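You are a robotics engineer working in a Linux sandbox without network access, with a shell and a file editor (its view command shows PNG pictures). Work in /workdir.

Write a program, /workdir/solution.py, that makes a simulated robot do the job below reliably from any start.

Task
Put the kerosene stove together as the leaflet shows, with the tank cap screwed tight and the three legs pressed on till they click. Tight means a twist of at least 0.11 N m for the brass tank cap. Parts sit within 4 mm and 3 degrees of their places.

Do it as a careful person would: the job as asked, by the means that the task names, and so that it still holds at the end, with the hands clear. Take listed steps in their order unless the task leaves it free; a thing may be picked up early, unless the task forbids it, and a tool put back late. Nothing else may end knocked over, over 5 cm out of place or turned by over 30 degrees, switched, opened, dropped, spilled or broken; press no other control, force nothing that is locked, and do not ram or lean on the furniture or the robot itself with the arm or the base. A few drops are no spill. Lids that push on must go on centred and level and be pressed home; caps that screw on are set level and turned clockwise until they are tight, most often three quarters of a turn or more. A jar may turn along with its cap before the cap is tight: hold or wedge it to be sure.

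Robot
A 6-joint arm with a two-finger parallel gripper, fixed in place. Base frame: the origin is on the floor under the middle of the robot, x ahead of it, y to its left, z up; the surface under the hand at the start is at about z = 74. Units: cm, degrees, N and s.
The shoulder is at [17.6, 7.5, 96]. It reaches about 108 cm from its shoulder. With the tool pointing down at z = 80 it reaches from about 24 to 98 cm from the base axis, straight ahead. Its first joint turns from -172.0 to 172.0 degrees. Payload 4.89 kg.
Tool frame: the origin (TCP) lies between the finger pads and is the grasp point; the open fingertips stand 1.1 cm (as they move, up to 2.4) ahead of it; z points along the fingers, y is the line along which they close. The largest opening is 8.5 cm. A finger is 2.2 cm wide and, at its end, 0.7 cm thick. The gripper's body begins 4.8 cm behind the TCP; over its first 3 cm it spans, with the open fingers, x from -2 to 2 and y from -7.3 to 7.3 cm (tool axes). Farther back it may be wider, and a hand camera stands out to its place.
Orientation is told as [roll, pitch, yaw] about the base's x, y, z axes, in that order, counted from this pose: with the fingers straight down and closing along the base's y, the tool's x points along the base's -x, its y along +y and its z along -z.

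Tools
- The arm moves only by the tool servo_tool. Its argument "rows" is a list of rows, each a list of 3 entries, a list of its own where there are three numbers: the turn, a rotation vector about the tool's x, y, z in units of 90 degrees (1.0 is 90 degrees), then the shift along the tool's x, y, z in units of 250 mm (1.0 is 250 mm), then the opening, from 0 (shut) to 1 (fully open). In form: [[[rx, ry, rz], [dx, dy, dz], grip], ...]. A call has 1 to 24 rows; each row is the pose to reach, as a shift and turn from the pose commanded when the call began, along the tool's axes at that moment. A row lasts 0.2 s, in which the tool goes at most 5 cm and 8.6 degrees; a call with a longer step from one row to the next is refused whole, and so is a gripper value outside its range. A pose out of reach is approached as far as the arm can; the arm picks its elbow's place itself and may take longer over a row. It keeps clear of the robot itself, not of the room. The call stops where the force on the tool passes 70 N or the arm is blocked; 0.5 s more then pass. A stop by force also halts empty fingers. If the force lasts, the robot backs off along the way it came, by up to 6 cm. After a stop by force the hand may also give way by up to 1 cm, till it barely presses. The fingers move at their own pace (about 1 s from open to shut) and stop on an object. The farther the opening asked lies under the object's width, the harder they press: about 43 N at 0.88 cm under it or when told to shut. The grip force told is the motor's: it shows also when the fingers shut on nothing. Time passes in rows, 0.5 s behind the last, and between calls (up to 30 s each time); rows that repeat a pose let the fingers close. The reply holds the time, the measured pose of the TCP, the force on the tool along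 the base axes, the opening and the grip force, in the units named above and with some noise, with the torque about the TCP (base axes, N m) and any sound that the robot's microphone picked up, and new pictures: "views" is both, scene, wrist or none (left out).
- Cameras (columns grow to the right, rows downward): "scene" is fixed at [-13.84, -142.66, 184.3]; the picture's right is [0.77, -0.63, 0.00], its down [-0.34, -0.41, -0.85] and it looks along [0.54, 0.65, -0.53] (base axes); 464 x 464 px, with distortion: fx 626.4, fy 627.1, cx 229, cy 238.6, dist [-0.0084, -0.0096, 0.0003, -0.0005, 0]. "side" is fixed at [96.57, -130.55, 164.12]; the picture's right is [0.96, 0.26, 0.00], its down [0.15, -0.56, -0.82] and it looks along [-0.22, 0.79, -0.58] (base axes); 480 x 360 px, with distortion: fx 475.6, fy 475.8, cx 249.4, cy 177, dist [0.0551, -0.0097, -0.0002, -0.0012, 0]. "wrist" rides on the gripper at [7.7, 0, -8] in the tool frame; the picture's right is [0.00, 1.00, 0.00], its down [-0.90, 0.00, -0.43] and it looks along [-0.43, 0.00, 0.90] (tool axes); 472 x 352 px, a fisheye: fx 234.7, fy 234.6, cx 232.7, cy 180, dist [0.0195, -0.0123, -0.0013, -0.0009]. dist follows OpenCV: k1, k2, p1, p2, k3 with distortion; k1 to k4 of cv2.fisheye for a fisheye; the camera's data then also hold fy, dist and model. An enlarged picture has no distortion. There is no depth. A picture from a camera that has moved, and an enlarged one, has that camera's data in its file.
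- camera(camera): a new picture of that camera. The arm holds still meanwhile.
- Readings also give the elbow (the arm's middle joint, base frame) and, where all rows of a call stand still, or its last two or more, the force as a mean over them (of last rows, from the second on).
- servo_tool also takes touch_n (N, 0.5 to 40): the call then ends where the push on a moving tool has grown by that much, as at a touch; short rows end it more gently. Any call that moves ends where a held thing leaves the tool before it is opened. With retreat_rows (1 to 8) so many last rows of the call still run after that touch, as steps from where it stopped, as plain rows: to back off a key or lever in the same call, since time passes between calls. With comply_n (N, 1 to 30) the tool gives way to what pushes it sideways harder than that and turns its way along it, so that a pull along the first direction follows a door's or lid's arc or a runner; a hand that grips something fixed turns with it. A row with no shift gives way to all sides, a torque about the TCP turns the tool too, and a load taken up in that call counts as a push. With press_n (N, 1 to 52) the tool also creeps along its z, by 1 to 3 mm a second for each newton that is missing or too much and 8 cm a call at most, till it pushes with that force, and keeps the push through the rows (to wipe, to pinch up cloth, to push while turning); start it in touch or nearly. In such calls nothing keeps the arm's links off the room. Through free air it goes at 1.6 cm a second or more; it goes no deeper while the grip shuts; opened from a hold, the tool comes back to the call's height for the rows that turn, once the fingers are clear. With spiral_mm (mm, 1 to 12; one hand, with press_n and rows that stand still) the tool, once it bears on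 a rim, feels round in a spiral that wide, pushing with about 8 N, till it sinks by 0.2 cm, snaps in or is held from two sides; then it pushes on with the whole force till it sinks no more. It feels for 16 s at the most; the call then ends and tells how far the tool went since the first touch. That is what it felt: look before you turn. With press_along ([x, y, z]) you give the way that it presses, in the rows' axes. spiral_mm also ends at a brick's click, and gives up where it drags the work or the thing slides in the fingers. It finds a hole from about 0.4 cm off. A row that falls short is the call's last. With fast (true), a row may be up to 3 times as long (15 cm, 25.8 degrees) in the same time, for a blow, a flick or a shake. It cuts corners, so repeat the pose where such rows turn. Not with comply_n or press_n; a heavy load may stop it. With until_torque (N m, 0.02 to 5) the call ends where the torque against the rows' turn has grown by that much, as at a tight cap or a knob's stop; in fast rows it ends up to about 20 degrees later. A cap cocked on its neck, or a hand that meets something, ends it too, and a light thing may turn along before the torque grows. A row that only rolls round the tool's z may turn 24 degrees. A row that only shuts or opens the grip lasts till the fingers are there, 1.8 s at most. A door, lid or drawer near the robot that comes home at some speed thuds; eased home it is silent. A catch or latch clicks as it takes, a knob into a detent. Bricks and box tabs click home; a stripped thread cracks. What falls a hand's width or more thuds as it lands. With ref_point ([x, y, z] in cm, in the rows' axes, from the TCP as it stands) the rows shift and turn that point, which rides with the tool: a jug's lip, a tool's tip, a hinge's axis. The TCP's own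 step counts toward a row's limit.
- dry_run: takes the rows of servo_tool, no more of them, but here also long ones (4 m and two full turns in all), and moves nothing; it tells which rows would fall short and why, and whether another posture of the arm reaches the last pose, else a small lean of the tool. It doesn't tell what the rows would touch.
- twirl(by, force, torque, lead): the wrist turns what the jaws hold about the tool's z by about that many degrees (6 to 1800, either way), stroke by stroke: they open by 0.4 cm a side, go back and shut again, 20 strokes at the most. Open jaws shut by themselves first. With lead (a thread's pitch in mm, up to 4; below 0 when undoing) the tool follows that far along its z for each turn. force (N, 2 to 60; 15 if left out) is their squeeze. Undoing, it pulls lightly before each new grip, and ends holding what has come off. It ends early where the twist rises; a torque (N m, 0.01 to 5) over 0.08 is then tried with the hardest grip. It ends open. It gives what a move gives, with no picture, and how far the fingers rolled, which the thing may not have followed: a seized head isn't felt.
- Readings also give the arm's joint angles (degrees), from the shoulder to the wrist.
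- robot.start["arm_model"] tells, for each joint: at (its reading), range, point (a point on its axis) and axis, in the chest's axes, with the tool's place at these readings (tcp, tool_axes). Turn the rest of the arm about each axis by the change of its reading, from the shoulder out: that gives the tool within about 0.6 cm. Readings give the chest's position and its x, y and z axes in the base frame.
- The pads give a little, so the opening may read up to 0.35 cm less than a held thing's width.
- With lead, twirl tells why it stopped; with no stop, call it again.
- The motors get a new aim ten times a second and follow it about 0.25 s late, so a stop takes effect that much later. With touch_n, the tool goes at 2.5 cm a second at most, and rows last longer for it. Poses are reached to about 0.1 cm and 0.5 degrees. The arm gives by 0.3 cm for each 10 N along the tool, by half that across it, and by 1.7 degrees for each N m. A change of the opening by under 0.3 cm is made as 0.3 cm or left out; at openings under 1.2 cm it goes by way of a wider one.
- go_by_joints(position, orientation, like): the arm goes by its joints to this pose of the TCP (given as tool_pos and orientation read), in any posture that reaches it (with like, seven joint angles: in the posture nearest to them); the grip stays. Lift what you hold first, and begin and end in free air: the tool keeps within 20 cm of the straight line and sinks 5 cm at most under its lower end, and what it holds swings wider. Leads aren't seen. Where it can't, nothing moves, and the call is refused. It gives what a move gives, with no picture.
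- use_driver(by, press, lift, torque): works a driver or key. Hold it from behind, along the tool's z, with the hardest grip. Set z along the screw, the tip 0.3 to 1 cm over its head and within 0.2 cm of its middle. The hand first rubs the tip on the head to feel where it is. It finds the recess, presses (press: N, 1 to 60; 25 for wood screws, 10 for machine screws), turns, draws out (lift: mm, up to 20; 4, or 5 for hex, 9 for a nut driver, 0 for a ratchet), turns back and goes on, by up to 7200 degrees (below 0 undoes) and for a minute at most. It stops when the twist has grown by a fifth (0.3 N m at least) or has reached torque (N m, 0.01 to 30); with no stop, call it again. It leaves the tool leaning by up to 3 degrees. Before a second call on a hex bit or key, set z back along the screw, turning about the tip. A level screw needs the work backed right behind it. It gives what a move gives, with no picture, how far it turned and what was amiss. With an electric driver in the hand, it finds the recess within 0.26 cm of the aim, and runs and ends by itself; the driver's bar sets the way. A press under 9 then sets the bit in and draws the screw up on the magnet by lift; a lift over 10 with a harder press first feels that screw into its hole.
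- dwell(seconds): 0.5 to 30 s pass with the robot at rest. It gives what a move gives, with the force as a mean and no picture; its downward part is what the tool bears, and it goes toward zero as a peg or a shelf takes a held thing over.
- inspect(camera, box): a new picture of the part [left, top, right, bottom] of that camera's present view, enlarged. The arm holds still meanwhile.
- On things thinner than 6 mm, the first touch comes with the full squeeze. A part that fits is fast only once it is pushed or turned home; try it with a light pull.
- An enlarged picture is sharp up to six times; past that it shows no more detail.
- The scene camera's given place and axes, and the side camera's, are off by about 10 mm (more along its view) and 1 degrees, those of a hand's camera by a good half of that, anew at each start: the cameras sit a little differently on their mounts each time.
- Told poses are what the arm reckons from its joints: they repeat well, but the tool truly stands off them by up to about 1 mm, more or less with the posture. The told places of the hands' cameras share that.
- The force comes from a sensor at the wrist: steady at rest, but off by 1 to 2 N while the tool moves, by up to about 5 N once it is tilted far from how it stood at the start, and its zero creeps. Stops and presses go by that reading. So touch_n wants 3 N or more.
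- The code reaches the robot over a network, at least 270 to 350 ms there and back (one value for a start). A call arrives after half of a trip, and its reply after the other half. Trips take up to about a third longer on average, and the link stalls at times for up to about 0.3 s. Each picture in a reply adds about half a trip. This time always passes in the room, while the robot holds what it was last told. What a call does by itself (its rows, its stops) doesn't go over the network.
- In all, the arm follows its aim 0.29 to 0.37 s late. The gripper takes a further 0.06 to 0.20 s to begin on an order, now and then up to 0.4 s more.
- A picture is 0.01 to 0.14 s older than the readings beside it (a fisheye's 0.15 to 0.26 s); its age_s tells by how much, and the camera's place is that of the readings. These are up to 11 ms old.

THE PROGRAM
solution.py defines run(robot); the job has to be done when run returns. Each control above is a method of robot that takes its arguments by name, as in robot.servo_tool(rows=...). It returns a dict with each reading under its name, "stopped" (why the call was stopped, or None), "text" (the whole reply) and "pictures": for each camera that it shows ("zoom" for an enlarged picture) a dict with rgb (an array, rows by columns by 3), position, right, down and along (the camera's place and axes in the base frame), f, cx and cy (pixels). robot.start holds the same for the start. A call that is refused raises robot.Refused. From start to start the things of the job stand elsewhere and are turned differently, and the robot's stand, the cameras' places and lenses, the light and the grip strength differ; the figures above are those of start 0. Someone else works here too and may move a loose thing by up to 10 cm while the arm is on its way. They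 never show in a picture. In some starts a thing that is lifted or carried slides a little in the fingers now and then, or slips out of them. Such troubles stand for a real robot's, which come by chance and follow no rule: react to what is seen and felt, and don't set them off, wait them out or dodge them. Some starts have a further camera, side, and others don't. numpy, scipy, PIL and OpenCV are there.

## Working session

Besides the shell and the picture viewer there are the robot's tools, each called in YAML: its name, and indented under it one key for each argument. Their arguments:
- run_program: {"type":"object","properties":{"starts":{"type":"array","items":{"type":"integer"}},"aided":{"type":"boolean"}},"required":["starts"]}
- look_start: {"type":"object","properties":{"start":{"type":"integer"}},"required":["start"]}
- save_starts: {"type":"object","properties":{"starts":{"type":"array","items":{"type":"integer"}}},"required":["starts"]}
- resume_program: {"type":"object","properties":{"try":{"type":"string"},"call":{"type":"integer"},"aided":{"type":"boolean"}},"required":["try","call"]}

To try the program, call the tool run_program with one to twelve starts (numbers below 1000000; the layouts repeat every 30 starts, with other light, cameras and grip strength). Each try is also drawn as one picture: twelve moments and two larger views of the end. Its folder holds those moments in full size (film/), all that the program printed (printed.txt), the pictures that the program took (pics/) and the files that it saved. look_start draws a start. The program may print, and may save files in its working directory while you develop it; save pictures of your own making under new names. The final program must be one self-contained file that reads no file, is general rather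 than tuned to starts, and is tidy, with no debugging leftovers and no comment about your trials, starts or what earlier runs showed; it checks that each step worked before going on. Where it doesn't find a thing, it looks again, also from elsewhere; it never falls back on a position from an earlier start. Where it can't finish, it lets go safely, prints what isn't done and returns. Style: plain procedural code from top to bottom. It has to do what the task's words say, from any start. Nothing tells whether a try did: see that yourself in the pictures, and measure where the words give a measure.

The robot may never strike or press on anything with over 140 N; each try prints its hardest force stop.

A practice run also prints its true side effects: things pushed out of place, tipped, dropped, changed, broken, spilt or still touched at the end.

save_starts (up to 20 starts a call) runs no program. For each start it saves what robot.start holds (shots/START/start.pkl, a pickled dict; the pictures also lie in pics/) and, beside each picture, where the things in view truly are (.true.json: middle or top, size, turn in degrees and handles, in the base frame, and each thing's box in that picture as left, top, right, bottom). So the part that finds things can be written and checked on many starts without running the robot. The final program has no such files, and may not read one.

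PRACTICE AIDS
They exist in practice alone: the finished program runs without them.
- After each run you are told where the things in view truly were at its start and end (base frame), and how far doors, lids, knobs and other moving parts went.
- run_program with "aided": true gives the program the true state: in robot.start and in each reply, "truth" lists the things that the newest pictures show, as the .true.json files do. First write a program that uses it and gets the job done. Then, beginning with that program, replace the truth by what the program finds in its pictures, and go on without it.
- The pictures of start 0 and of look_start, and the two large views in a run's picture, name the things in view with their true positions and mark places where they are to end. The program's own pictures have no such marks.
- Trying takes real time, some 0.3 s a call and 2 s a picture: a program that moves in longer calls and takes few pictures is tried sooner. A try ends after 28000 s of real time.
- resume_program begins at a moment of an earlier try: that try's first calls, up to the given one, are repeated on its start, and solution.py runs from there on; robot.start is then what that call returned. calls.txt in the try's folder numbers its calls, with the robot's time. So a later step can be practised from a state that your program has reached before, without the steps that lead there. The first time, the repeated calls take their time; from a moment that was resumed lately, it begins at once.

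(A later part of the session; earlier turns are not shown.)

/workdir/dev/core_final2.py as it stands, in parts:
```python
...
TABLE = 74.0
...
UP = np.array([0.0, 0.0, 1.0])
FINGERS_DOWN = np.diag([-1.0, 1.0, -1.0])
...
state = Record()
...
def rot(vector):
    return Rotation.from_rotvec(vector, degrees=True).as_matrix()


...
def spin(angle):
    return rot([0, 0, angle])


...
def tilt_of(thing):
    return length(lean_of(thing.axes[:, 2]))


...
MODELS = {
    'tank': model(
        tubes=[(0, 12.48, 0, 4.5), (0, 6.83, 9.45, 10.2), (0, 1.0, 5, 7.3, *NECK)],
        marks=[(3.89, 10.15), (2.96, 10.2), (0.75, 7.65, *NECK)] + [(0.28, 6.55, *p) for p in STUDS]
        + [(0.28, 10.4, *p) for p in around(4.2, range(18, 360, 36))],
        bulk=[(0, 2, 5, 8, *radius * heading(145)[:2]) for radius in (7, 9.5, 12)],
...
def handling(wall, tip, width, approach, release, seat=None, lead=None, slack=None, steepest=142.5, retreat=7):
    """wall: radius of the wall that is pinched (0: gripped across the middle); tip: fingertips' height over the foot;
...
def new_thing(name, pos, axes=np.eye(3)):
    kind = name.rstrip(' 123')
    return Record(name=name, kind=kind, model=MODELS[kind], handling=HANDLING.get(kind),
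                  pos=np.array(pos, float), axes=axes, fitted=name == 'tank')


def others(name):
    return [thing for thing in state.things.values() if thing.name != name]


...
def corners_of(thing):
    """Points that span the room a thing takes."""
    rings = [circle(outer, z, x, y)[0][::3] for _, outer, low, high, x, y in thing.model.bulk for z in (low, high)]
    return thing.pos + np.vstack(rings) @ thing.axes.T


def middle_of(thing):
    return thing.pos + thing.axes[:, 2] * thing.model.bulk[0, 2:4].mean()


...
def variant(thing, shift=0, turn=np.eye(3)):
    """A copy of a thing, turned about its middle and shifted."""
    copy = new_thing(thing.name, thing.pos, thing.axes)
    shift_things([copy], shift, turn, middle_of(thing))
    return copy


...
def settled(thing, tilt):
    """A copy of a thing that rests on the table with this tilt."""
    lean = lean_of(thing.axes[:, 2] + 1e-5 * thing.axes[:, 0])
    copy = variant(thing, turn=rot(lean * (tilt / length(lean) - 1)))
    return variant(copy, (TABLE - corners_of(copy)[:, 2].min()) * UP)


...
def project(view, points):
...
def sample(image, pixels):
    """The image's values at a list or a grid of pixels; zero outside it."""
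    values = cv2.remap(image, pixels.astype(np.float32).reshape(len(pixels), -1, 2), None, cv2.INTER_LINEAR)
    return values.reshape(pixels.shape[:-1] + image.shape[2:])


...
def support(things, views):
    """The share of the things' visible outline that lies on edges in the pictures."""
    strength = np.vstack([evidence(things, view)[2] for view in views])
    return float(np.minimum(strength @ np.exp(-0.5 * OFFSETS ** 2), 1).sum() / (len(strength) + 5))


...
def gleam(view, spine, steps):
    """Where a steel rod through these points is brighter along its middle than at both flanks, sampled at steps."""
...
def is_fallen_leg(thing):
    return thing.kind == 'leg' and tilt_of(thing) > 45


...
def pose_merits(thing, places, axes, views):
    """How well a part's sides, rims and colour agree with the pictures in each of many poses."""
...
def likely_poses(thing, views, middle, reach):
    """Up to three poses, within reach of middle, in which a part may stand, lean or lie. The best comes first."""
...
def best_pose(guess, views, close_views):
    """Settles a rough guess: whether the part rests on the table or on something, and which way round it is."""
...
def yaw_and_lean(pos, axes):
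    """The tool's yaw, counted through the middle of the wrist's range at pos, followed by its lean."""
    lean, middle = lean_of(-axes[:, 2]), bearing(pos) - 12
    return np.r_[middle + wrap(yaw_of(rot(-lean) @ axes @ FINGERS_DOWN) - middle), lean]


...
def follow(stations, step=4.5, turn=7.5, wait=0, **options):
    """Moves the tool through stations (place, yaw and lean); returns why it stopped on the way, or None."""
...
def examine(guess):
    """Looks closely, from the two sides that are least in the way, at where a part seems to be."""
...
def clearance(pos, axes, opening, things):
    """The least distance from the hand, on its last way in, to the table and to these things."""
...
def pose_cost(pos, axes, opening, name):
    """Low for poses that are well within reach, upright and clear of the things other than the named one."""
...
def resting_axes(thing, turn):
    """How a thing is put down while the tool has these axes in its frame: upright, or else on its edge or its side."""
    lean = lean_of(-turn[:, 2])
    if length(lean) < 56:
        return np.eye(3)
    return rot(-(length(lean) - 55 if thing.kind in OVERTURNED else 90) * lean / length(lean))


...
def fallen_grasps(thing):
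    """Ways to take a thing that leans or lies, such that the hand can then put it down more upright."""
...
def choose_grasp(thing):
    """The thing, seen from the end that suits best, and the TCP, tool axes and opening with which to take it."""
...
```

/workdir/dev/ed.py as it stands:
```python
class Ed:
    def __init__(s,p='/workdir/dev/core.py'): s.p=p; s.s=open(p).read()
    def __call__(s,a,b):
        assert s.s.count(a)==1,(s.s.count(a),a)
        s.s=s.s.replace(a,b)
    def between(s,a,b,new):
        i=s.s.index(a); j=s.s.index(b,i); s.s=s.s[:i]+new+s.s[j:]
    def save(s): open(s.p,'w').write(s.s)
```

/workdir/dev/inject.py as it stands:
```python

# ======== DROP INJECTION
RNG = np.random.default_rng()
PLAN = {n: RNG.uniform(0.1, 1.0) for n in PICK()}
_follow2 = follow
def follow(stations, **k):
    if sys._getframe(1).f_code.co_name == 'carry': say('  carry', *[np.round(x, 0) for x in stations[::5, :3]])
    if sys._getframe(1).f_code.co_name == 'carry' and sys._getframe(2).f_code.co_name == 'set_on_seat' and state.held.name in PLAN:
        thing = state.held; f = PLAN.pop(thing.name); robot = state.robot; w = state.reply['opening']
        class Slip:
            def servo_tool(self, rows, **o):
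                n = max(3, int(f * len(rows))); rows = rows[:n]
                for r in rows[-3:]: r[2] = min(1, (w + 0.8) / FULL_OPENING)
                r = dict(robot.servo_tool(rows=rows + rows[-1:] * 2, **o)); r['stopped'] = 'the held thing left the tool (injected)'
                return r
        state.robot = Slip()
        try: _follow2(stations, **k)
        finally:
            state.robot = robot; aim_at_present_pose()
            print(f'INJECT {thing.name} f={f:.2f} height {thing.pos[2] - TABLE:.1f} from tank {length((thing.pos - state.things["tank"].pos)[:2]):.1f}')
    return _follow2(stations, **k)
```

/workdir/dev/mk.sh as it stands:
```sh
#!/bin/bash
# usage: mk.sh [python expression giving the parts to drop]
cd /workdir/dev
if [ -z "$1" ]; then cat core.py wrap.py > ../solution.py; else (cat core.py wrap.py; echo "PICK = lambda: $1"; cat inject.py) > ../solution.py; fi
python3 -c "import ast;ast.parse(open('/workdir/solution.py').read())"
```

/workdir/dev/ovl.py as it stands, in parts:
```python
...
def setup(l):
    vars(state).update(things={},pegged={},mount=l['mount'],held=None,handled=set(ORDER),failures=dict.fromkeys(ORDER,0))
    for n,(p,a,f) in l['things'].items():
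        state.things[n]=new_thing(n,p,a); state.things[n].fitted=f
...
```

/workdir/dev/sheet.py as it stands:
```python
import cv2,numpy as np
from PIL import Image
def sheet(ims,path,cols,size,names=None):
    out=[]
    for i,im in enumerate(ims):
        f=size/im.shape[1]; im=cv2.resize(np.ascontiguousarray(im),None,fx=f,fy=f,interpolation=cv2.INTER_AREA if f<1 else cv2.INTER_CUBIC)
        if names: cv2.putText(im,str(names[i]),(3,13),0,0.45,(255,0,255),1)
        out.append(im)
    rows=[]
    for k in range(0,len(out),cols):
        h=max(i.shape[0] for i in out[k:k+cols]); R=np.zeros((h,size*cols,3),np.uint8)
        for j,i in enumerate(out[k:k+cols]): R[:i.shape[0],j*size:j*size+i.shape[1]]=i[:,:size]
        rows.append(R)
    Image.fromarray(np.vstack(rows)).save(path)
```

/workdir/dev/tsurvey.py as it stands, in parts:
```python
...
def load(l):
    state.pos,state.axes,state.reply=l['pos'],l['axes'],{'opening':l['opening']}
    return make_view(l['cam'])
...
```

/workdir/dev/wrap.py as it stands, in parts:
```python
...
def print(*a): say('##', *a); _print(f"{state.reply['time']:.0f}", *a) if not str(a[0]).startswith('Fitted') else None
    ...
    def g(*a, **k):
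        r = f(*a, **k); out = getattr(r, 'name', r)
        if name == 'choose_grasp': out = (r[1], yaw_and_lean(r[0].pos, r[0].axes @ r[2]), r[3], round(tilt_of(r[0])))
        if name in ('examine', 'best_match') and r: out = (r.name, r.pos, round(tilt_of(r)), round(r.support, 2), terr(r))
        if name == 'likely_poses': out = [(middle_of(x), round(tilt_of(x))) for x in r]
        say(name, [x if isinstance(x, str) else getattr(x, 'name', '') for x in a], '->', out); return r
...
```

```bash
cd /workdir/dev && cat > o3.py <<'EOF'
import pickle,sys
sys.path.insert(0,'/workdir/dev')
from sheet import sheet
ims=[];names=[]
for r,idx in ((27,(66,67,68)),(14,(82,83,84)),(4,(95,96,100)),(26,(86,95,97))):
    L=pickle.load(open(f'/workdir/runs/042_start{r}/log.pkl','rb'))
    for i in idx: ims.append(L[i]['cam']['rgb']); names.append(f"{r} {i}")
sheet(ims,'/workdir/dev/t.png',3,472,names)
EOF
python3 o3.py
```

```text
(no output)
```

View /workdir/dev/t.png

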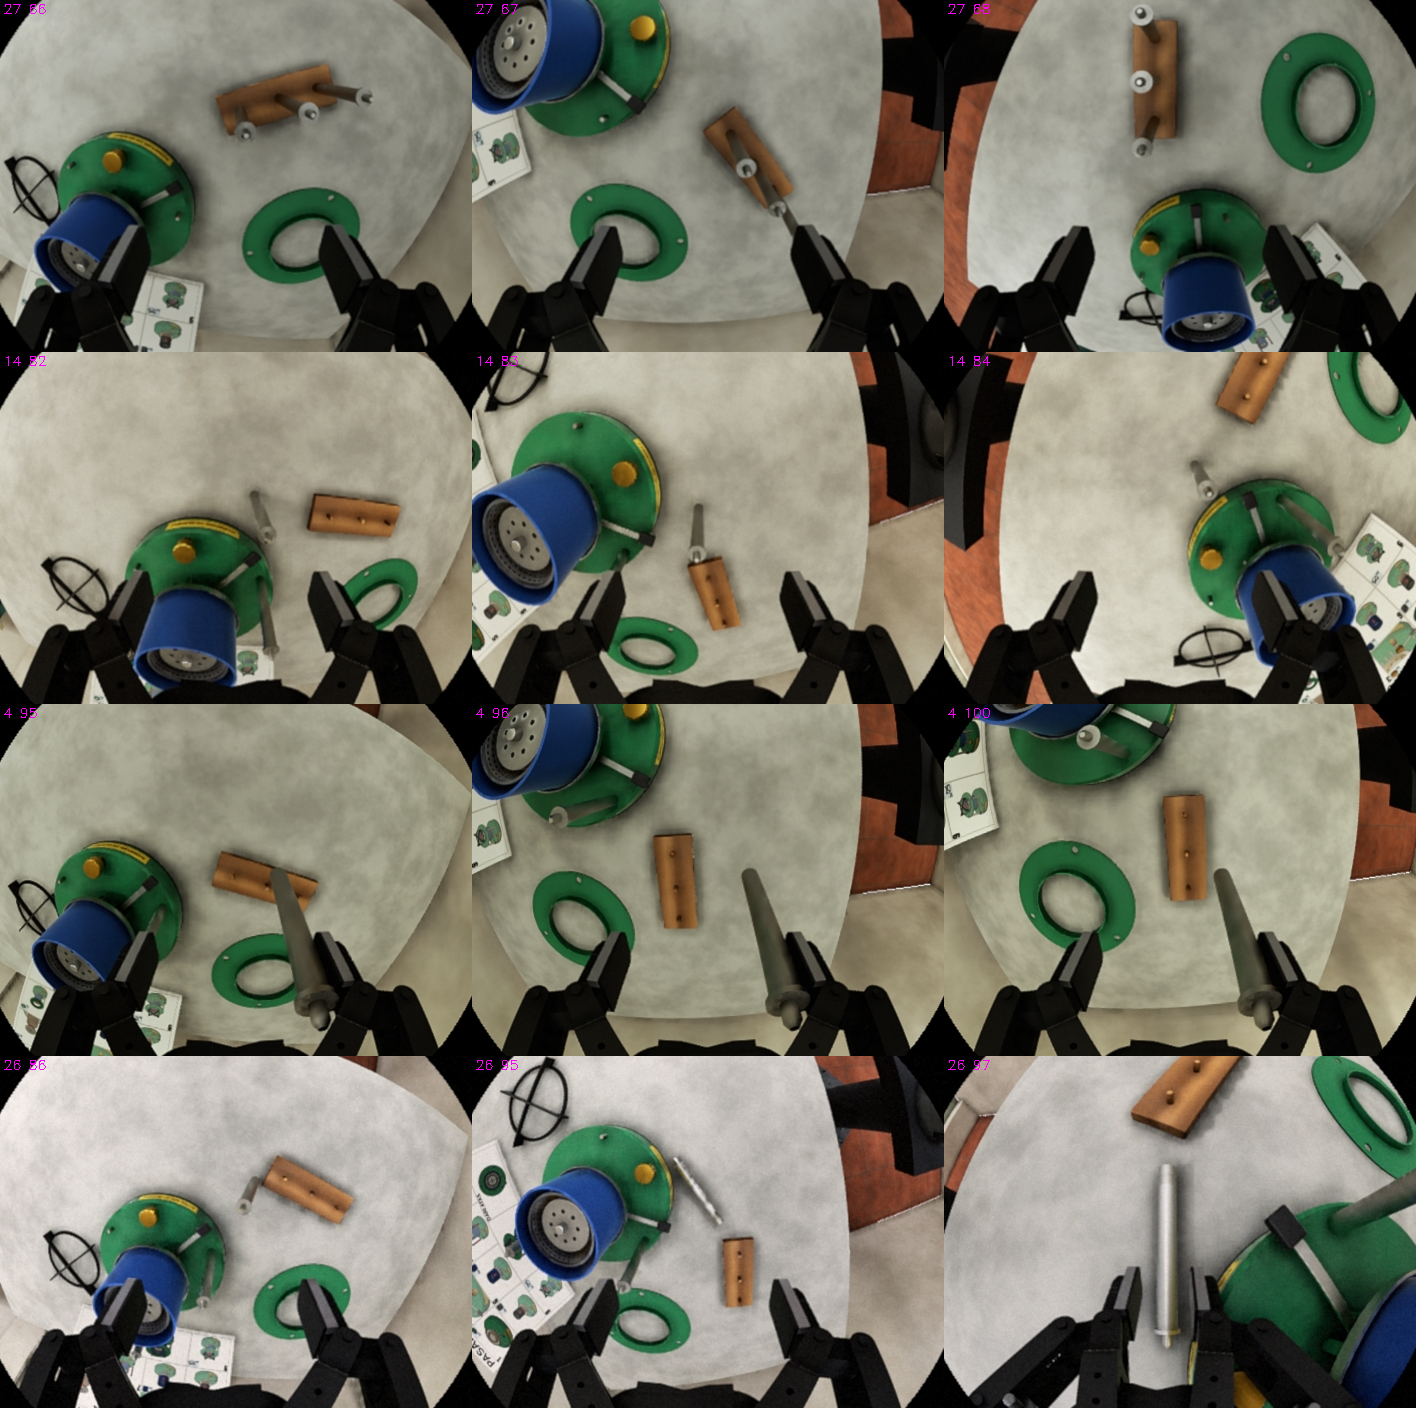

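```bash
cd /workdir/dev && cat > tg.py <<'EOF'
exec(open('/workdir/dev/ovl.py').read())
L=pickle.load(open('/workdir/runs/042_start26/log.pkl','rb')); setup(L[97]); load(L[97])
th=state.things['leg 3']; print(th.pos,th.axes[:,2])
opts=list(fallen_grasps(th))
rows=[]
for pos,axes,op,extra in opts:
    P,A=th.pos+th.axes@pos,th.axes@axes
    c=pose_cost(P,A,op,th.name)
    rows.append((c+extra,c,extra,clearance(P,A,op,others(th.name)),*pos,*yaw_and_lean(P,A)[:3],op))
rows=np.array(sorted(rows)); np.set_printoptions(linewidth=200); print(rows[:25])
P,A=np.array([59.54,3.65,78.08]),Rotation.from_euler('xyz',[-0.2,37.4,-76.0],degrees=True).as_matrix()@FINGERS_DOWN
for o in others('leg 3'): print(o.name, round(clearance(P,A,2.8,[o]),2))
print('cap in tool', (state.things['cap'].pos+1.5*UP-P)@A)
EOF
python3 tg.py; grep -n "move pick_up\|choose_grasp" ../runs/042_start26/trace.txt | tail -18 | cut -c1-170
```

```text
[57.36 12.29 74.91] [ 0.25 -0.97 -0.  ]
[[ 860.34  556.41  303.93   -0.89   -1.76    0.47    7.74  -75.72   36.34    9.25    2.8 ]
 [ 873.03  569.1   303.93   -0.89   -1.76    0.47    7.74  104.28   36.34    9.25    2.8 ]
 [ 903.16  649.23  253.93   -1.16   -1.76    0.47    7.74  -75.72   36.34    9.25    4.  ]
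 [ 915.85  661.91  253.93   -1.16   -1.76    0.47    7.74  104.28   36.34    9.25    4.  ]
 [ 950.82  716.83  233.99   -1.23   -1.53    0.41    4.94  -75.72   50.88   12.95    4.  ]
 [ 951.39  638.36  313.04   -1.06   -1.67    0.45    4.86  -75.72   43.61   11.1     2.8 ]
 [ 960.37  726.38  233.99   -1.22   -1.53    0.41    4.94  104.28   50.88   12.95    4.  ]
 [ 968.21  662.28  305.93   -1.1    -1.67    0.45    4.86  104.28   43.61   11.1     2.8 ]
 [ 970.31  151.11  819.2    -0.03   -1.72    0.46    3.8   -75.72    0.      0.      4.  ]
 [ 972.88  131.15  841.73    0.83   -1.71    0.46    3.56  -75.72   -7.27   -1.85    4.  ]
 [ 975.14  712.1   263.04   -1.28   -1.67    0.45    4.86  -75.72   43.61   11.1     4.  ]
 [ 978.88  722.95  255.93   -1.28   -1.67    0.45    4.86  104.28   43.61   11.1     4.  ]
 [ 980.47  161.27  819.2    -0.03   -1.72    0.46    3.8   104.28    0.      0.      4.  ]
 [ 981.37  117.01  864.36    1.75   -1.79    0.48    3.31  -75.72  -14.54   -3.7     4.  ]
 [ 982.89  141.16  841.73    0.83   -1.71    0.46    3.56  104.28   -7.27   -1.85    4.  ]
 [ 991.22  126.86  864.36    1.75   -1.79    0.48    3.31  104.28  -14.54   -3.7     4.  ]
 [1000.82  716.83  283.99   -1.23   -1.53    0.41    4.94  -75.72   50.88   12.95    2.8 ]
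 [1003.51  116.43  887.08    2.33   -1.82    0.49    3.06  -75.72  -21.8    -5.55    4.  ]
 [1006.32  137.12  869.2     0.12   -1.72    0.46    3.8   -75.72    0.      0.      2.8 ]
 [1010.37  726.38  283.99   -1.22   -1.53    0.41    4.94  104.28   50.88   12.95    2.8 ]
 [1013.19  126.11  887.08    2.33   -1.82    0.49    3.06  104.28  -21.8    -5.55    4.  ]
 [1016.48  147.28  869.2     0.12   -1.72    0.46    3.8   104.28    0.      0.      2.8 ]
 [1017.92  126.19  891.73    0.96   -1.71    0.46    3.56  -75.72   -7.27   -1.85    2.8 ]
 [1019.22  737.29  281.93   -1.36   -1.67    0.45    7.86  -75.72   43.61   11.1     2.8 ]
 [1027.16  112.8   914.36    1.86   -1.79    0.48    3.31  -75.72  -14.54   -3.7     2.8 ]]
tank 0.16
top ring 4.66
jacket 1.26
board 4.66
leg 1 4.66
leg 2 4.66
pan support 4.66
narrow sleeve 3.9
wide sleeve 2.49
cap -0.41
spreader 4.28
leaflet 4.66
cap in tool [-2.74  3.67 -6.91]
278: 571.8 choose_grasp ['leg 3'] -> (array([ 0.  ,  0.  , 11.08]), array([15.,  0., -0.,  0.]), 4.0, 0)
292: 624.6 choose_grasp ['leg 3'] -> (array([-1.76,  0.47,  7.74]), array([-75.72,  36.34,   9.25,  -0.  ]), 2.8, 90)
294: 647.8   move pick_up p=[59.54, 3.65, 78.08] o=[-0.2, 37.4, -76.0] F=[-1.6, 0.7, 0.7] w=2.8  stopped in row 9: the force on the tool changed by as much a
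312: 686.8 choose_grasp ['leg 3'] -> (array([-1.79, -0.07,  7.74]), array([-75.46,  36.3 ,   9.42,  -0.  ]), 2.8, 90)
314: 706.6   move pick_up p=[59.57, 3.71, 78.05] o=[0.1, 37.5, -75.3] F=[-1.7, 0.8, 1.0] w=2.75  stopped in row 9: the force on the tool changed by as much a
319: 734.1 choose_grasp ['leg 3'] -> (array([-1.8 ,  0.25,  7.74]), array([-76.  ,  36.39,   9.07,  -0.  ]), 2.8, 90)
321: 757.3   move pick_up p=[59.51, 3.74, 78.03] o=[0.2, 37.2, -75.9] F=[-2.2, 0.9, 1.7] w=2.75  stopped in row 9: the force on the tool changed by as much a
326: 784.8 choose_grasp ['leg 3'] -> (array([-1.8 ,  0.31,  7.74]), array([-75.16,  36.25,   9.6 ,  -0.  ]), 2.8, 90)
328: 808.2   move pick_up p=[58.87, 3.65, 78.03] o=[0.2, 37.8, -74.9] F=[-1.8, 0.9, 1.2] w=2.75  stopped in row 9: the force on the tool changed by as much a
346: 846.9 choose_grasp ['leg 3'] -> (array([-1.79, -0.05,  7.74]), array([104.59,  36.29,   9.44,  -0.  ]), 2.8, 90)
348: 863.3   move pick_up p=[59.36, 3.79, 78.03] o=[-0.4, -37.5, 104.8] F=[-2.2, 0.9, 0.6] w=2.8  stopped in row 10: the force on the tool changed by as much 
353: 891.5 choose_grasp ['leg 3'] -> (array([-1.79, -0.02,  7.74]), array([-76.11,  36.4 ,   9.  ,  -0.  ]), 2.8, 90)
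355: 914.2   move pick_up p=[59.53, 3.71, 78.06] o=[0.1, 37.3, -76.1] F=[-1.8, 0.9, 1.7] w=2.85  stopped in row 9: the force on the tool changed by as much a
360: 941.5 choose_grasp ['leg 3'] -> (array([-1.75, -0.43,  7.74]), array([104.59,  36.29,   9.44,  -0.  ]), 2.8, 90)
379: 997.1 choose_grasp ['leg 3'] -> (array([-1.8 ,  0.19,  7.74]), array([-75.41,  36.29,   9.45,  -0.  ]), 2.8, 90)
381:1017.0   move pick_up p=[59.49, 3.67, 78.07] o=[0.2, 37.5, -75.6] F=[-1.5, 0.6, 1.0] w=2.88  stopped in row 9: the force on the tool changed by as much a
386:1044.3 choose_grasp ['leg 3'] -> (array([-1.79, -0.07,  7.74]), array([104.58,  36.29,   9.44,  -0.  ]), 2.8, 90)
388:1063.3   move pick_up p=[59.41, 3.79, 78.05] o=[-0.2, -37.4, 104.9] F=[-2.3, 0.7, 1.6] w=2.8  stopped in row 9: the force on the tool changed by as much a
```

```bash
cd /workdir/dev && cat > tg2.py <<'EOF'
exec(open('/workdir/dev/ovl.py').read())
L=pickle.load(open('/workdir/runs/042_start26/log.pkl','rb')); setup(L[97]); load(L[97])
keep={n:state.things[n] for n in ('tank','leaflet')}
rng=np.random.default_rng(1)
for name,tilt in (('cap',90),('cap',180),('cap',45),('narrow sleeve',90),('wide sleeve',90),('jacket',90),('leg 3',90),('spreader',180),('spreader',157),('spreader',20),('pan support',180)):
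    out=[]
    for k in range(3):
        state.things=dict(keep)
        th=settled(new_thing(name,[rng.uniform(45,65),rng.choice([-1,1])*rng.uniform(28,45),74],spin(rng.uniform(0,360))@rot([0,30,0])),tilt)
        try:
            end,pos,axes,op=choose_grasp(th)
        except Unfinished: out.append('none'); continue
        rest=resting_axes(end,axes); foot=(TABLE-corners_of(new_thing(name,(0,0,0),rest))[:,2].min())*UP
        out.append(f"grasp {clearance(end.pos+end.axes@pos,end.axes@axes,op,others(name)):.1f} put {clearance(foot+rest@pos,rest@axes,end.handling.release,[]):.1f} up {rest[2,2]:.1f}")
    print(name,tilt,out,flush=True)
EOF
python3 tg2.py
```

```text
cap 90 ['grasp 2.4 put 2.3 up 1.0', 'grasp 2.4 put 2.4 up 1.0', 'grasp 2.4 put 2.4 up 1.0']
cap 180 ['grasp 2.4 put 2.4 up 0.0', 'grasp 2.4 put 2.4 up 0.0', 'grasp 2.4 put 2.4 up 0.0']
cap 45 ['grasp 3.1 put 3.8 up 1.0', 'grasp 3.1 put 3.8 up 1.0', 'grasp 3.1 put 3.8 up 1.0']
narrow sleeve 90 ['grasp 4.1 put 4.4 up 1.0', 'grasp 4.1 put 4.4 up 1.0', 'grasp 3.9 put 4.7 up 1.0']
wide sleeve 90 ['grasp 4.2 put 10.2 up 1.0', 'grasp 4.2 put 10.2 up 1.0', 'grasp 4.2 put 10.2 up 1.0']
jacket 90 ['grasp 3.7 put 11.4 up 1.0', 'grasp 5.4 put 11.7 up 1.0', 'grasp 5.4 put 11.7 up 1.0']
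leg 3 90 ['grasp 3.3 put 7.2 up 1.0', 'grasp 3.3 put 7.2 up 1.0', 'grasp 2.4 put 10.9 up 1.0']
spreader 180 ['grasp 1.9 put -0.3 up 0.3', 'grasp 1.9 put -0.3 up 0.3', 'grasp 1.9 put -0.3 up 0.3']
spreader 157 ['grasp 2.0 put 3.2 up 0.4', 'grasp 2.0 put 3.2 up 0.4', 'grasp 2.0 put 3.2 up 0.4']
spreader 20 ['grasp 4.1 put 4.6 up 1.0', 'grasp 4.7 put 4.6 up 1.0', 'grasp 4.1 put 4.6 up 1.0']
pan support 180 ['grasp 1.6 put 5.5 up 0.4', 'grasp 1.6 put 5.5 up 0.4', 'grasp 1.6 put 5.5 up 0.4']
```

```bash
cd /workdir/dev && cat > e4.py <<'EOF'
from ed import Ed
e=Ed()
e("""            clear = sample(view.clear, project(view, spine))
            tinted += (gleam(view, spine, (-0.85, -0.25, 0, 0.25, 0.85)) * clear).sum(1)
""","""            # A standing leg shows no gleam from above.
            clear, stands = sample(view.clear, project(view, spine)), axes[:, 2, 2:] > 0.99
            tinted += ((gleam(view, spine, (-0.85, -0.25, 0, 0.25, 0.85)) | stands) * clear).sum(1)
""")
e("""    found = []
    for guess in guesses:
        least, plenty = (0.2, 0.3) if guess.kind == 'leg' else (0.38, 0.5)
        found.append(examine(guess))
        if found[-1].support > plenty:
            break
    return max((match for match in found if match.support > least), key=lambda match: match.support, default=None)
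""","""    found = []
    for match in map(examine, guesses):
        least, plenty = (0.2, 0.3) if is_fallen_leg(match) else (0.38, 0.5)
        if match.support > plenty:
            return match
        if match.support > least:
            found.append(match)
    return max(found, key=lambda match: match.support, default=None)
""")
e("40 * (3 - min(room, 3)) - 300 * min(room, 0)","40 * (3 - min(room, 3)) - 300 * min(room, 0) + 400 * (room < -0.4)")
e("(1850 if tilt > 8 else 820)","(2250 if tilt > 8 else 1220)")
e("""        if stopped:
            return stopped
    if distances.sum() > 8:""","""        if stopped:
            return stopped
        if astray and len(path) > index + per_call:
            return follow(points[index + per_call:], step, turn, **options)
    if distances.sum() > 8:""")
e.save()
EOF
python3 e4.py; cat > tl.py <<'EOF'
exec(open('/workdir/dev/ovl.py').read())
import time
for r,idx,name in (('042_start27',(66,67,68),'leg 1'),('042_start14',(82,83,84),'leg 3'),('042_start26',(86,87,88),'leg 3'),('042_start3',None,'leg 1'),('042_start24',None,'leg 3')):
    L=pickle.load(open(f'/workdir/runs/{r}/log.pkl','rb'))
    if not idx:
        i=[i for i,l in enumerate(L) if l['tag'].startswith('looks') and l['time']>{'042_start3':430,'042_start24':557}[r]][0]; idx=(i,i+1,i+2)
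    setup(L[idx[0]]); views=[load(L[i]) for i in idx]; th=state.things[name]
    T=[(np.round(u['centre'],1),u['tilt']) for u in L[idx[1]]['truth'] if 'leg' in u['name']]
    t0=time.time(); g=likely_poses(th,views,np.r_[middle_of(th)[:2],76],(22,22))
    print(r,T,'\n   ',[(middle_of(x),round(tilt_of(x)),pose_merits(x,x.pos[None],x.axes[None],views).round(2)) for x in g],round(time.time()-t0))
    b=best_pose(g[0],views[:2],views[:2]); print('    best_pose',middle_of(b),round(tilt_of(b)),round(support([b],views[:2]),2))
EOF
python3 tl.py
```

```text
042_start27 [(array([47.1, 24.4, 82.6]), 0), (array([50.4, 19.6, 82.6]), 0), (array([53.7, 14.9, 82.6]), 0)] 
    [(array([53.8 , 14.87, 80.97]), 3, array([0.38])), (array([76.05, -4.55, 91.35]), 68, array([0.28])), (array([60.45,  0.06, 80.47]), 7, array([0.27]))] 3
    best_pose [53.78 14.82 80.44] 0 0.32
042_start14 [(array([50.6,  6.2, 81.2]), 0), (array([62.3,  7.9, 86.2]), 0), (array([77.8, -2.5, 86.2]), 0)] 
    [(array([50.62,  6.21, 80.44]), 1, array([0.52])), (array([55.24, -2.4 , 76.03]), 78, array([0.32]))] 3
    best_pose [50.66  6.31 80.44] 0 0.6
042_start26 [(array([59.1,  5.2, 74.9]), 89), (array([70.2,  9.2, 86.2]), 0), (array([85.8, -1.1, 86.2]), 0)] 
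    [(array([58.47,  6.95, 80.45]), 7, array([0.44])), (array([58.09, 13.24, 80.46]), 8, array([0.41])), (array([56.94, 21.4 , 80.46]), 7, array([0.35]))] 3
    best_pose [58.43  6.96 80.44] 0 0.18
042_start3 [(array([52. , 28.2, 82.6]), 0), (array([53.7, 22.6, 82.6]), 0), (array([88.3, 18.2, 75. ]), 87)] 
    [(array([88.41, 18.21, 74.9 ]), 90, array([0.7]))] 3
    best_pose [88.23 17.9  74.92] 90 0.43
042_start24 [(array([47.9,  2.8, 98. ]), 2), (array([60.3, -5.1, 86.2]), 0), (array([ 77.3, -12.9,  86.2]), 0)] 
    [(array([51.57,  8.97, 80.63]), 7, array([0.33])), (array([46.98, 13.14, 80.47]), 5, array([0.32])), (array([60.66, -0.6 , 80.47]), 7, array([0.32]))] 3
    best_pose [51.35  8.97 80.44] 0 0.12
```

```bash
cd /workdir/dev && cat > e5.py <<'EOF'
from ed import Ed
e=Ed()
e("period=0, colour=None, skin=[], rims=[]),","period=0, colour=None, skin=[], rims=[(0.92, 13.17)]),")
e("axes[:, 2, 2:] > 0.99","axes[:, 2, 2:] > 0.998")
e("""    if guess.kind == 'spreader':
        resting +=""","""    if guess.kind == 'leg' and not is_fallen_leg(guess):
        resting += [variant(resting[0], MODELS['board'].height * UP)]
    if guess.kind == 'spreader':
        resting +=""")
e.save()
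EOF
python3 e5.py; python3 tl.py; grep -l "INJECT leg" ../runs/*/trace.txt | tr '\n' ' '; ls; cat tposes.py 2>/dev/null | head -40
```

```text
042_start27 [(array([47.1, 24.4, 82.6]), 0), (array([50.4, 19.6, 82.6]), 0), (array([53.7, 14.9, 82.6]), 0)] 
    [(array([53.84, 14.73, 81.79]), 1, array([0.34]))] 3
    best_pose [53.78 14.82 81.84] 0 0.51
042_start14 [(array([50.6,  6.2, 81.2]), 0), (array([62.3,  7.9, 86.2]), 0), (array([77.8, -2.5, 86.2]), 0)] 
    [(array([50.63,  6.21, 80.44]), 1, array([0.43]))] 3
    best_pose [50.66  6.31 80.44] 0 0.6
042_start26 [(array([59.1,  5.2, 74.9]), 89), (array([70.2,  9.2, 86.2]), 0), (array([85.8, -1.1, 86.2]), 0)] 
    [(array([58.38, 24.56, 75.24]), 90, array([0.29])), (array([58.8 ,  5.81, 75.15]), 86, array([0.29])), (array([58.19,  7.31, 80.46]), 3, array([0.23]))] 3
    best_pose [59.01 22.2  74.92] 90 0.36
042_start3 [(array([52. , 28.2, 82.6]), 0), (array([53.7, 22.6, 82.6]), 0), (array([88.3, 18.2, 75. ]), 87)] 
    [(array([88.27, 17.98, 74.91]), 89, array([0.62]))] 3
    best_pose [89.53 17.49 74.91] 90 0.43
042_start24 [(array([47.9,  2.8, 98. ]), 2), (array([60.3, -5.1, 86.2]), 0), (array([ 77.3, -12.9,  86.2]), 0)] 
    [(array([56.99, 12.47, 76.09]), 91, array([0.23])), (array([63.66, -0.71, 80.44]), 0, array([0.22])), (array([51.98, 13.25, 80.46]), 3, array([0.2]))] 3
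    best_pose [55.41 11.33 74.9 ] 90 0.27
../runs/026_start0/trace.txt ../runs/026_start1/trace.txt ../runs/026_start2/trace.txt ../runs/029_start10/trace.txt ../runs/029_start11/trace.txt ../runs/029_start12/trace.txt ../runs/042_start14/trace.txt ../runs/042_start24/trace.txt ../runs/042_start26/trace.txt ../runs/042_start27/trace.txt ../runs/042_start3/trace.txt ../runs/042_start4/trace.txt a.txt
a1.py
all_scene.png
all_side.png
all_wrist.png
an.py
b.txt
chk.py
col.py
core.py
core_021.py
core_023.py
core_024.py
core_025a.py
core_030.py
core_031.py
core_035.py
core_final1.py
core_final1_bak.py
core_final2.py
dl.py
drop1.py
e1.py
e10.py
e11.py
e2.py
e3.py
e4.py
e5.py
e6.py
e7.py
e8.py
e9.py
ed.py
fall.py
geo.py
he25.npy
he25b.npy
inject.py
lay.py
lib0.py
lib1.py
m1.py
m2.py
m3.py
m4.py
m5.py
mk.sh
o.txt
o0.txt
o1.py
o1.txt
o2.py
o3.py
ov.py
ov2.py
ovl.py
p1.py
r1.py
resume.py
sh.py
sheet.py
st1.py
summ.py
summ.txt
summ2.py
t.png
t1.png
t2.png
tc.py
tf.py
tf2.py
tf3.py
tg.py
tg2.py
tl.py
tleaf.py
tleaf2.py
ts.py
tsurvey.py
tt.py
tv.py
v.py
v1.py
v2.py
wrap.py
```

```bash
cd /workdir/dev && sed -i "s/(w + 0.8) \/ FULL_OPENING/(w + (2.0 if thing.kind == 'leg' else 0.8)) \/ FULL_OPENING/" inject.py && ./mk.sh "list(RNG.choice(LEGS, 2, replace=False)) + [RNG.choice(['top ring','pan support'])]" && cat > summ3.py <<'EOF'
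import sys,glob,re
for d in sorted(glob.glob(f'/workdir/runs/{sys.argv[1]}_*')):
    print('==',d[-12:]); print(''.join(l for l in open(d+'/printed.txt')))
EOF
```

```text
(no output)
```

run_program:
  starts: [26,27,4,14,3,9]
  aided: true

```text
start 26: the program ran to its end; ended at 784 s after 362 calls; force stops 0; side effects: none; picture: runs/043_start26/film.png
truly, at the start (base frame, cm): stove tank middle [75.0, 0.0, 79.1], turned -90.0 degrees; narrow flame sleeve middle [57.4, -36.0, 77.3], turned 22.0 degrees; wide flame sleeve middle [54.6, -48.9, 78.1], turned -105.0 degrees; heat jacket middle [97.3, -47.0, 78.9], turned -93.0 degrees; flame spreader middle [51.8, -0.8, 75.1], turned -135.0 degrees; stove top ring middle [84.2, 32.8, 74.8], turned -86.0 degrees; pan support middle [82.5, -24.2, 75.6], turned -50.0 degrees; brass tank cap middle [64.8, 46.1, 74.7], turned 160.0 degrees; stove leg middle [58.7, 30.3, 82.6], turned -105.0 degrees; stove leg middle [57.2, 24.7, 82.6], turned -105.0 degrees; stove leg middle [55.8, 19.1, 82.6], turned -105.0 degrees
truly, at the end (base frame, cm): stove tank middle [75.2, -0.8, 79.1], turned -94.0 degrees; narrow flame sleeve middle [75.2, -0.8, 86.7], turned 81.0 degrees; wide flame sleeve middle [75.2, -0.7, 87.5], turned -45.0 degrees; heat jacket middle [75.1, -0.8, 88.3], turned 24.0 degrees; flame spreader middle [75.2, -0.8, 90.5], turned -119.0 degrees; stove top ring middle [75.2, -0.7, 93.0], turned -94.0 degrees; pan support middle [75.2, -0.8, 94.1], turned 86.0 degrees; brass tank cap middle [64.8, -1.8, 81.2], turned 132.0 degrees; stove leg middle [69.1, -9.7, 86.2], turned -17.0 degrees; stove leg middle [70.5, 9.0, 86.2], turned 39.0 degrees; stove leg middle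 [85.9, -1.6, 86.2], turned -119.0 degrees; stove leaflet middle [106.0, -2.7, 87.3], turned -91.0 degrees
436 INJECT leg 2 f=0.83 height 14.1 from tank 15.6
436 Again: the leg 2 left the fingers.
540 INJECT leg 3 f=0.55 height 3.0 from tank 18.2
540 Again: the leg 3 left the fingers.
705 INJECT pan support f=0.95 height 23.5 from tank 2.4
705 Again: the pan support left the fingers.
781 The stove is put together.
cpu 57 pics 129 leaflet gap 4.3 697 pan support

start 27: the program ran to its end; ended at 835 s after 373 calls; force stops 0; side effects: none; picture: runs/043_start27/film.png
truly, at the start (base frame, cm): stove tank middle [73.9, 1.0, 79.1], turned -94.0 degrees; narrow flame sleeve middle [58.3, -30.8, 77.3], turned 121.0 degrees; wide flame sleeve middle [50.1, -42.9, 78.1], turned 90.0 degrees; heat jacket middle [72.9, -52.0, 78.9], turned 62.0 degrees; flame spreader middle [48.4, -14.1, 75.1], turned 2.0 degrees; stove top ring middle [74.2, 34.3, 74.8], turned 87.0 degrees; pan support middle [79.0, -23.5, 75.6], turned -45.0 degrees; brass tank cap middle [53.7, 33.6, 74.7], turned -119.0 degrees; stove leg middle [47.1, 24.4, 82.6], turned -55.0 degrees; stove leg middle [50.4, 19.6, 82.6], turned -55.0 degrees; stove leg middle [53.8, 14.9, 82.6], turned -55.0 degrees; peg board middle [50.4, 19.6, 75.4], turned -55.0 degrees
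truly, at the end (base frame, cm): stove tank middle [73.8, 0.2, 79.1], turned -98.0 degrees; narrow flame sleeve middle [73.8, 0.2, 86.7], turned -163.0 degrees; wide flame sleeve middle [73.8, 0.2, 87.5], turned 151.0 degrees; heat jacket middle [73.8, 0.1, 88.3], turned 108.0 degrees; flame spreader middle [73.7, 0.1, 90.5], turned 30.0 degrees; stove top ring middle [73.7, 0.1, 93.1], turned 22.0 degrees; pan support middle [73.8, 0.1, 94.1], turned -8.0 degrees; brass tank cap middle [63.4, -0.1, 81.2], turned -138.0 degrees; stove leg middle [67.1, -8.3, 86.2], turned 45.0 degrees; stove leg middle [69.8, 10.2, 86.2], turned -143.0 degrees; stove leg middle [84.4, -1.4, 86.2], turned 32.0 degrees; stove leaflet middle [100.5, -2.8, 87.3], turned -88.0 degrees
452 INJECT leg 2 f=0.61 height 3.4 from tank 20.2
452 Again: the leg 2 left the fingers.
547 INJECT leg 3 f=0.70 height 2.5 from tank 20.0
547 Again: the leg 3 left the fingers.
596 Again: the leg 3 does not sit square in the fingers.
715 INJECT top ring f=0.65 height 21.8 from tank 17.9
715 Again: the top ring left the fingers.
832 The stove is put together.
cpu 66 pics 132 leaflet gap 3.1 798 pan support

start 4: the program ran to its end; ended at 1105 s after 475 calls; force stops 0; side effects: none; picture: runs/043_start4/film.png
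truly, at the start (base frame, cm): stove tank middle [70.0, -5.0, 79.1], turned -90.0 degrees; narrow flame sleeve middle [54.6, -31.6, 77.3], turned -8.0 degrees; wide flame sleeve middle [62.0, -53.9, 78.1], turned -160.0 degrees; heat jacket middle [79.1, -51.6, 78.9], turned -108.0 degrees; flame spreader middle [45.8, -4.7, 75.1], turned 34.0 degrees; stove top ring middle [80.7, 27.3, 74.8], turned -80.0 degrees; pan support middle [79.0, -28.5, 75.6], turned -45.0 degrees; brass tank cap middle [52.2, 46.0, 74.7], turned 73.0 degrees; stove leg middle [59.1, 25.3, 82.6], turned -93.0 degrees; stove leg middle [58.8, 19.6, 82.6], turned -93.0 degrees; stove leg middle [58.5, 13.8, 82.6], turned -93.0 degrees; peg board middle [58.8, 19.6, 75.4], turned -93.0 degrees
truly, at the end (base frame, cm): stove tank middle [70.2, -5.9, 79.1], turned -94.0 degrees; narrow flame sleeve middle [70.2, -5.9, 86.7], turned 38.0 degrees; wide flame sleeve middle [70.2, -5.9, 87.5], turned -99.0 degrees; heat jacket middle [70.3, -5.9, 88.3], turned -63.0 degrees; flame spreader middle [70.1, -6.0, 90.5], turned 45.0 degrees; stove top ring middle [70.2, -5.9, 93.0], turned -95.0 degrees; pan support middle [70.2, -5.9, 94.1], turned -4.0 degrees; brass tank cap middle [59.9, -6.9, 81.2], turned 44.0 degrees; stove leg middle [64.1, -14.8, 86.2], turned 11.0 degrees; stove leg middle [65.5, 3.8, 86.2], turned 125.0 degrees; stove leg middle [81.0, -6.7, 86.2], turned 29.0 degrees; stove leaflet middle [101.3, -11.1, 87.3], turned -91.0 degrees; peg board middle [58.8, 19.6, 75.4], turned -93.0 degrees
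388 INJECT leg 1 f=0.15 height 7.9 from tank 20.3
388 Again: the leg 1 left the fingers.
597 Again: the leg 1 does not sit square in the fingers.
659 Again: the leg 1 does not sit square in the fingers.
851 INJECT leg 3 f=0.93 height 2.5 from tank 21.8
851 Again: the leg 3 left the fingers.
1028 INJECT pan support f=0.53 height 22.1 from tank 21.3
1028 Again: the pan support left the fingers.
1102 The stove is put together.
cpu 123 pics 184 leaflet gap 2.9 1068 pan support

start 14: the program ran to its end; ended at 1055 s after 480 calls; force stops 0; side effects: none; picture: runs/043_start14/film.png
truly, at the start (base frame, cm): stove tank middle [66.9, -1.1, 79.1], turned -90.0 degrees; narrow flame sleeve middle [51.8, -28.9, 77.3], turned -173.0 degrees; wide flame sleeve middle [59.0, -55.8, 78.1], turned 6.0 degrees; heat jacket middle [77.6, -53.1, 78.9], turned 74.0 degrees; flame spreader middle [45.5, -7.4, 75.1], turned -13.0 degrees; stove top ring middle [72.9, 37.2, 74.8], turned 7.0 degrees; pan support middle [72.6, -29.3, 75.6], turned -50.0 degrees; brass tank cap middle [42.3, 15.9, 74.7], turned 166.0 degrees; stove leg middle [52.5, 29.6, 82.6], turned -90.0 degrees; stove leg middle [52.5, 23.8, 82.6], turned -90.0 degrees; stove leg middle [52.4, 18.0, 82.6], turned -90.0 degrees; peg board middle [52.5, 23.8, 75.4], turned -90.0 degrees
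truly, at the end (base frame, cm): stove tank middle [67.1, -2.3, 79.1], turned -93.0 degrees; narrow flame sleeve middle [67.1, -2.2, 86.7], turned -127.0 degrees; wide flame sleeve middle [67.1, -2.2, 87.5], turned 67.0 degrees; heat jacket middle [67.0, -2.1, 88.3], turned 119.0 degrees; flame spreader middle [67.0, -2.2, 90.5], turned 15.0 degrees; stove top ring middle [67.0, -2.2, 93.0], turned 27.0 degrees; pan support middle [67.1, -2.2, 94.1], turned -3.0 degrees; brass tank cap middle [56.7, -3.5, 81.2], turned -163.0 degrees; stove leg middle [61.1, -11.3, 86.2], turned -107.0 degrees; stove leg middle [62.2, 7.4, 86.2], turned 53.0 degrees; stove leg middle [77.8, -2.9, 86.2], turned -119.0 degrees; stove leaflet middle [95.0, -6.3, 87.3], turned -90.0 degrees; peg board middle [52.5, 23.8, 75.4], turned -90.0 degrees
424 INJECT leg 2 f=0.46 height 7.9 from tank 21.8
424 Again: the leg 2 left the fingers.
474 Again: the leg 2 does not sit square in the fingers.
594 INJECT leg 3 f=0.70 height 2.5 from tank 18.5
594 Again: the leg 3 left the fingers.
645 Again: the leg 3 is no longer where it was seen.
696 Again: the leg 3 is no longer where it was seen.
748 Again: the leg 3 is no longer where it was seen.
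805 Again: the leg 3 does not sit square in the fingers.
981 INJECT pan support f=0.24 height 12.6 from tank 27.5
981 Again: the pan support left the fingers.
1053 The stove is put together.
cpu 90 pics 175 leaflet gap 3.6 976 pan support

start 3: the program ran to its end; ended at 1035 s after 459 calls; force stops 0; side effects: none; picture: runs/043_start3/film.png
truly, at the start (base frame, cm): stove tank middle [75.0, 0.0, 79.1], turned -90.0 degrees; narrow flame sleeve middle [66.5, -28.4, 77.3], turned -87.0 degrees; wide flame sleeve middle [55.4, -45.2, 78.1], turned 29.0 degrees; heat jacket middle [83.6, -47.3, 78.9], turned 173.0 degrees; flame spreader middle [47.0, -13.7, 75.1], turned 148.0 degrees; stove top ring middle [84.3, 32.1, 74.8], turned -83.0 degrees; pan support middle [83.2, -25.5, 75.6], turned 100.0 degrees; brass tank cap middle [61.2, 41.6, 74.7], turned -48.0 degrees; stove leg middle [52.0, 28.2, 82.6], turned -73.0 degrees; stove leg middle [53.7, 22.6, 82.6], turned -73.0 degrees; stove leg middle [55.4, 17.1, 82.6], turned -73.0 degrees; peg board middle [53.7, 22.6, 75.4], turned -73.0 degrees
truly, at the end (base frame, cm): stove tank middle [75.2, -1.0, 79.1], turned -95.0 degrees; narrow flame sleeve middle [75.3, -0.9, 86.7], turned -57.0 degrees; wide flame sleeve middle [75.2, -0.9, 87.5], turned 91.0 degrees; heat jacket middle [75.2, -0.9, 88.3], turned -130.0 degrees; flame spreader middle [75.2, -0.9, 90.5], turned 178.0 degrees; stove top ring middle [75.3, -0.9, 93.0], turned -95.0 degrees; pan support middle [75.3, -0.9, 94.1], turned 175.0 degrees; brass tank cap middle [64.8, -1.8, 81.2], turned -80.0 degrees; stove leg middle [69.0, -9.8, 86.2], turned -108.0 degrees; stove leg middle [70.7, 8.8, 86.2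], turned 94.0 degrees; stove leg middle [86.0, -1.9, 86.2], turned 32.0 degrees; stove leaflet middle [106.0, -1.5, 87.3], turned -88.0 degrees
436 INJECT leg 2 f=0.13 height 7.8 from tank 28.5
436 Again: the leg 2 left the fingers.
484 Again: the leg 2 does not sit square in the fingers.
488 Again: the leg 2 left the fingers.
533 Again: the leg 2 is no longer where it was seen.
578 Again: the leg 2 is no longer where it was seen.
635 Again: the leg 2 does not sit square in the fingers.
746 INJECT leg 3 f=0.18 height 7.9 from tank 34.7
746 Again: the leg 3 left the fingers.
793 Again: the leg 3 does not sit square in the fingers.
915 INJECT top ring f=0.56 height 10.6 from tank 28.4
915 Again: the top ring left the fingers.
1032 The stove is put together.
cpu 87 pics 169 leaflet gap 4.8 1000 pan support

start 9: the program ran to its end; ended at 946 s after 418 calls; force stops 0; side effects: none; picture: runs/043_start9/film.png
truly, at the start (base frame, cm): stove tank middle [70.0, -5.0, 79.1], turned -90.0 degrees; narrow flame sleeve middle [60.3, -34.3, 77.3], turned -89.0 degrees; wide flame sleeve middle [46.6, -35.9, 78.1], turned 3.0 degrees; heat jacket middle [76.2, -51.4, 78.9], turned -97.0 degrees; flame spreader middle [51.6, -16.5, 75.1], turned -99.0 degrees; stove top ring middle [80.4, 26.1, 74.8], turned -76.0 degrees; pan support middle [79.0, -28.5, 75.6], turned -45.0 degrees; brass tank cap middle [50.3, 24.6, 74.7], turned -105.0 degrees; stove leg middle [58.6, 27.2, 82.6], turned -88.0 degrees; stove leg middle [58.8, 21.4, 82.6], turned -88.0 degrees; stove leg middle [59.0, 15.6, 82.6], turned -88.0 degrees; peg board middle [58.8, 21.4, 75.4], turned -88.0 degrees
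truly, at the end (base frame, cm): stove tank middle [69.8, -5.6, 79.1], turned -95.0 degrees; narrow flame sleeve middle [69.9, -5.5, 86.7], turned -45.0 degrees; wide flame sleeve middle [69.9, -5.5, 87.5], turned 50.0 degrees; heat jacket middle [69.8, -5.5, 88.3], turned -45.0 degrees; flame spreader middle [69.9, -5.6, 90.5], turned -76.0 degrees; stove top ring middle [69.8, -5.6, 93.0], turned -95.0 degrees; pan support middle [69.8, -5.6, 94.1], turned -5.0 degrees; brass tank cap middle [59.4, -6.5, 81.2], turned -164.0 degrees; stove leg middle [63.6, -14.4, 86.2], turned -45.0 degrees; stove leg middle [65.2, 4.2, 86.2], turned 171.0 degrees; stove leg middle [80.6, -6.5, 86.2], turned -46.0 degrees; stove leaflet middle [101.0, -9.6, 87.3], turned -90.0 degrees; peg board middle [58.8, 21.4, 75.4], turned -88.0 degrees
266 Again: the spreader left the fingers.
338 Again: the wide sleeve is no longer where it was seen.
456 INJECT leg 1 f=0.88 height 11.0 from tank 11.8
456 Again: the leg 1 left the fingers.
577 INJECT leg 2 f=0.29 height 8.0 from tank 24.6
577 Again: the leg 2 left the fingers.
626 Again: the leg 2 does not sit square in the fingers.
872 INJECT pan support f=0.17 height 10.4 from tank 24.7
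872 Again: the pan support left the fingers.
943 The stove is put together.
cpu 67 pics 146 leaflet gap 3.1 912 pan support
```

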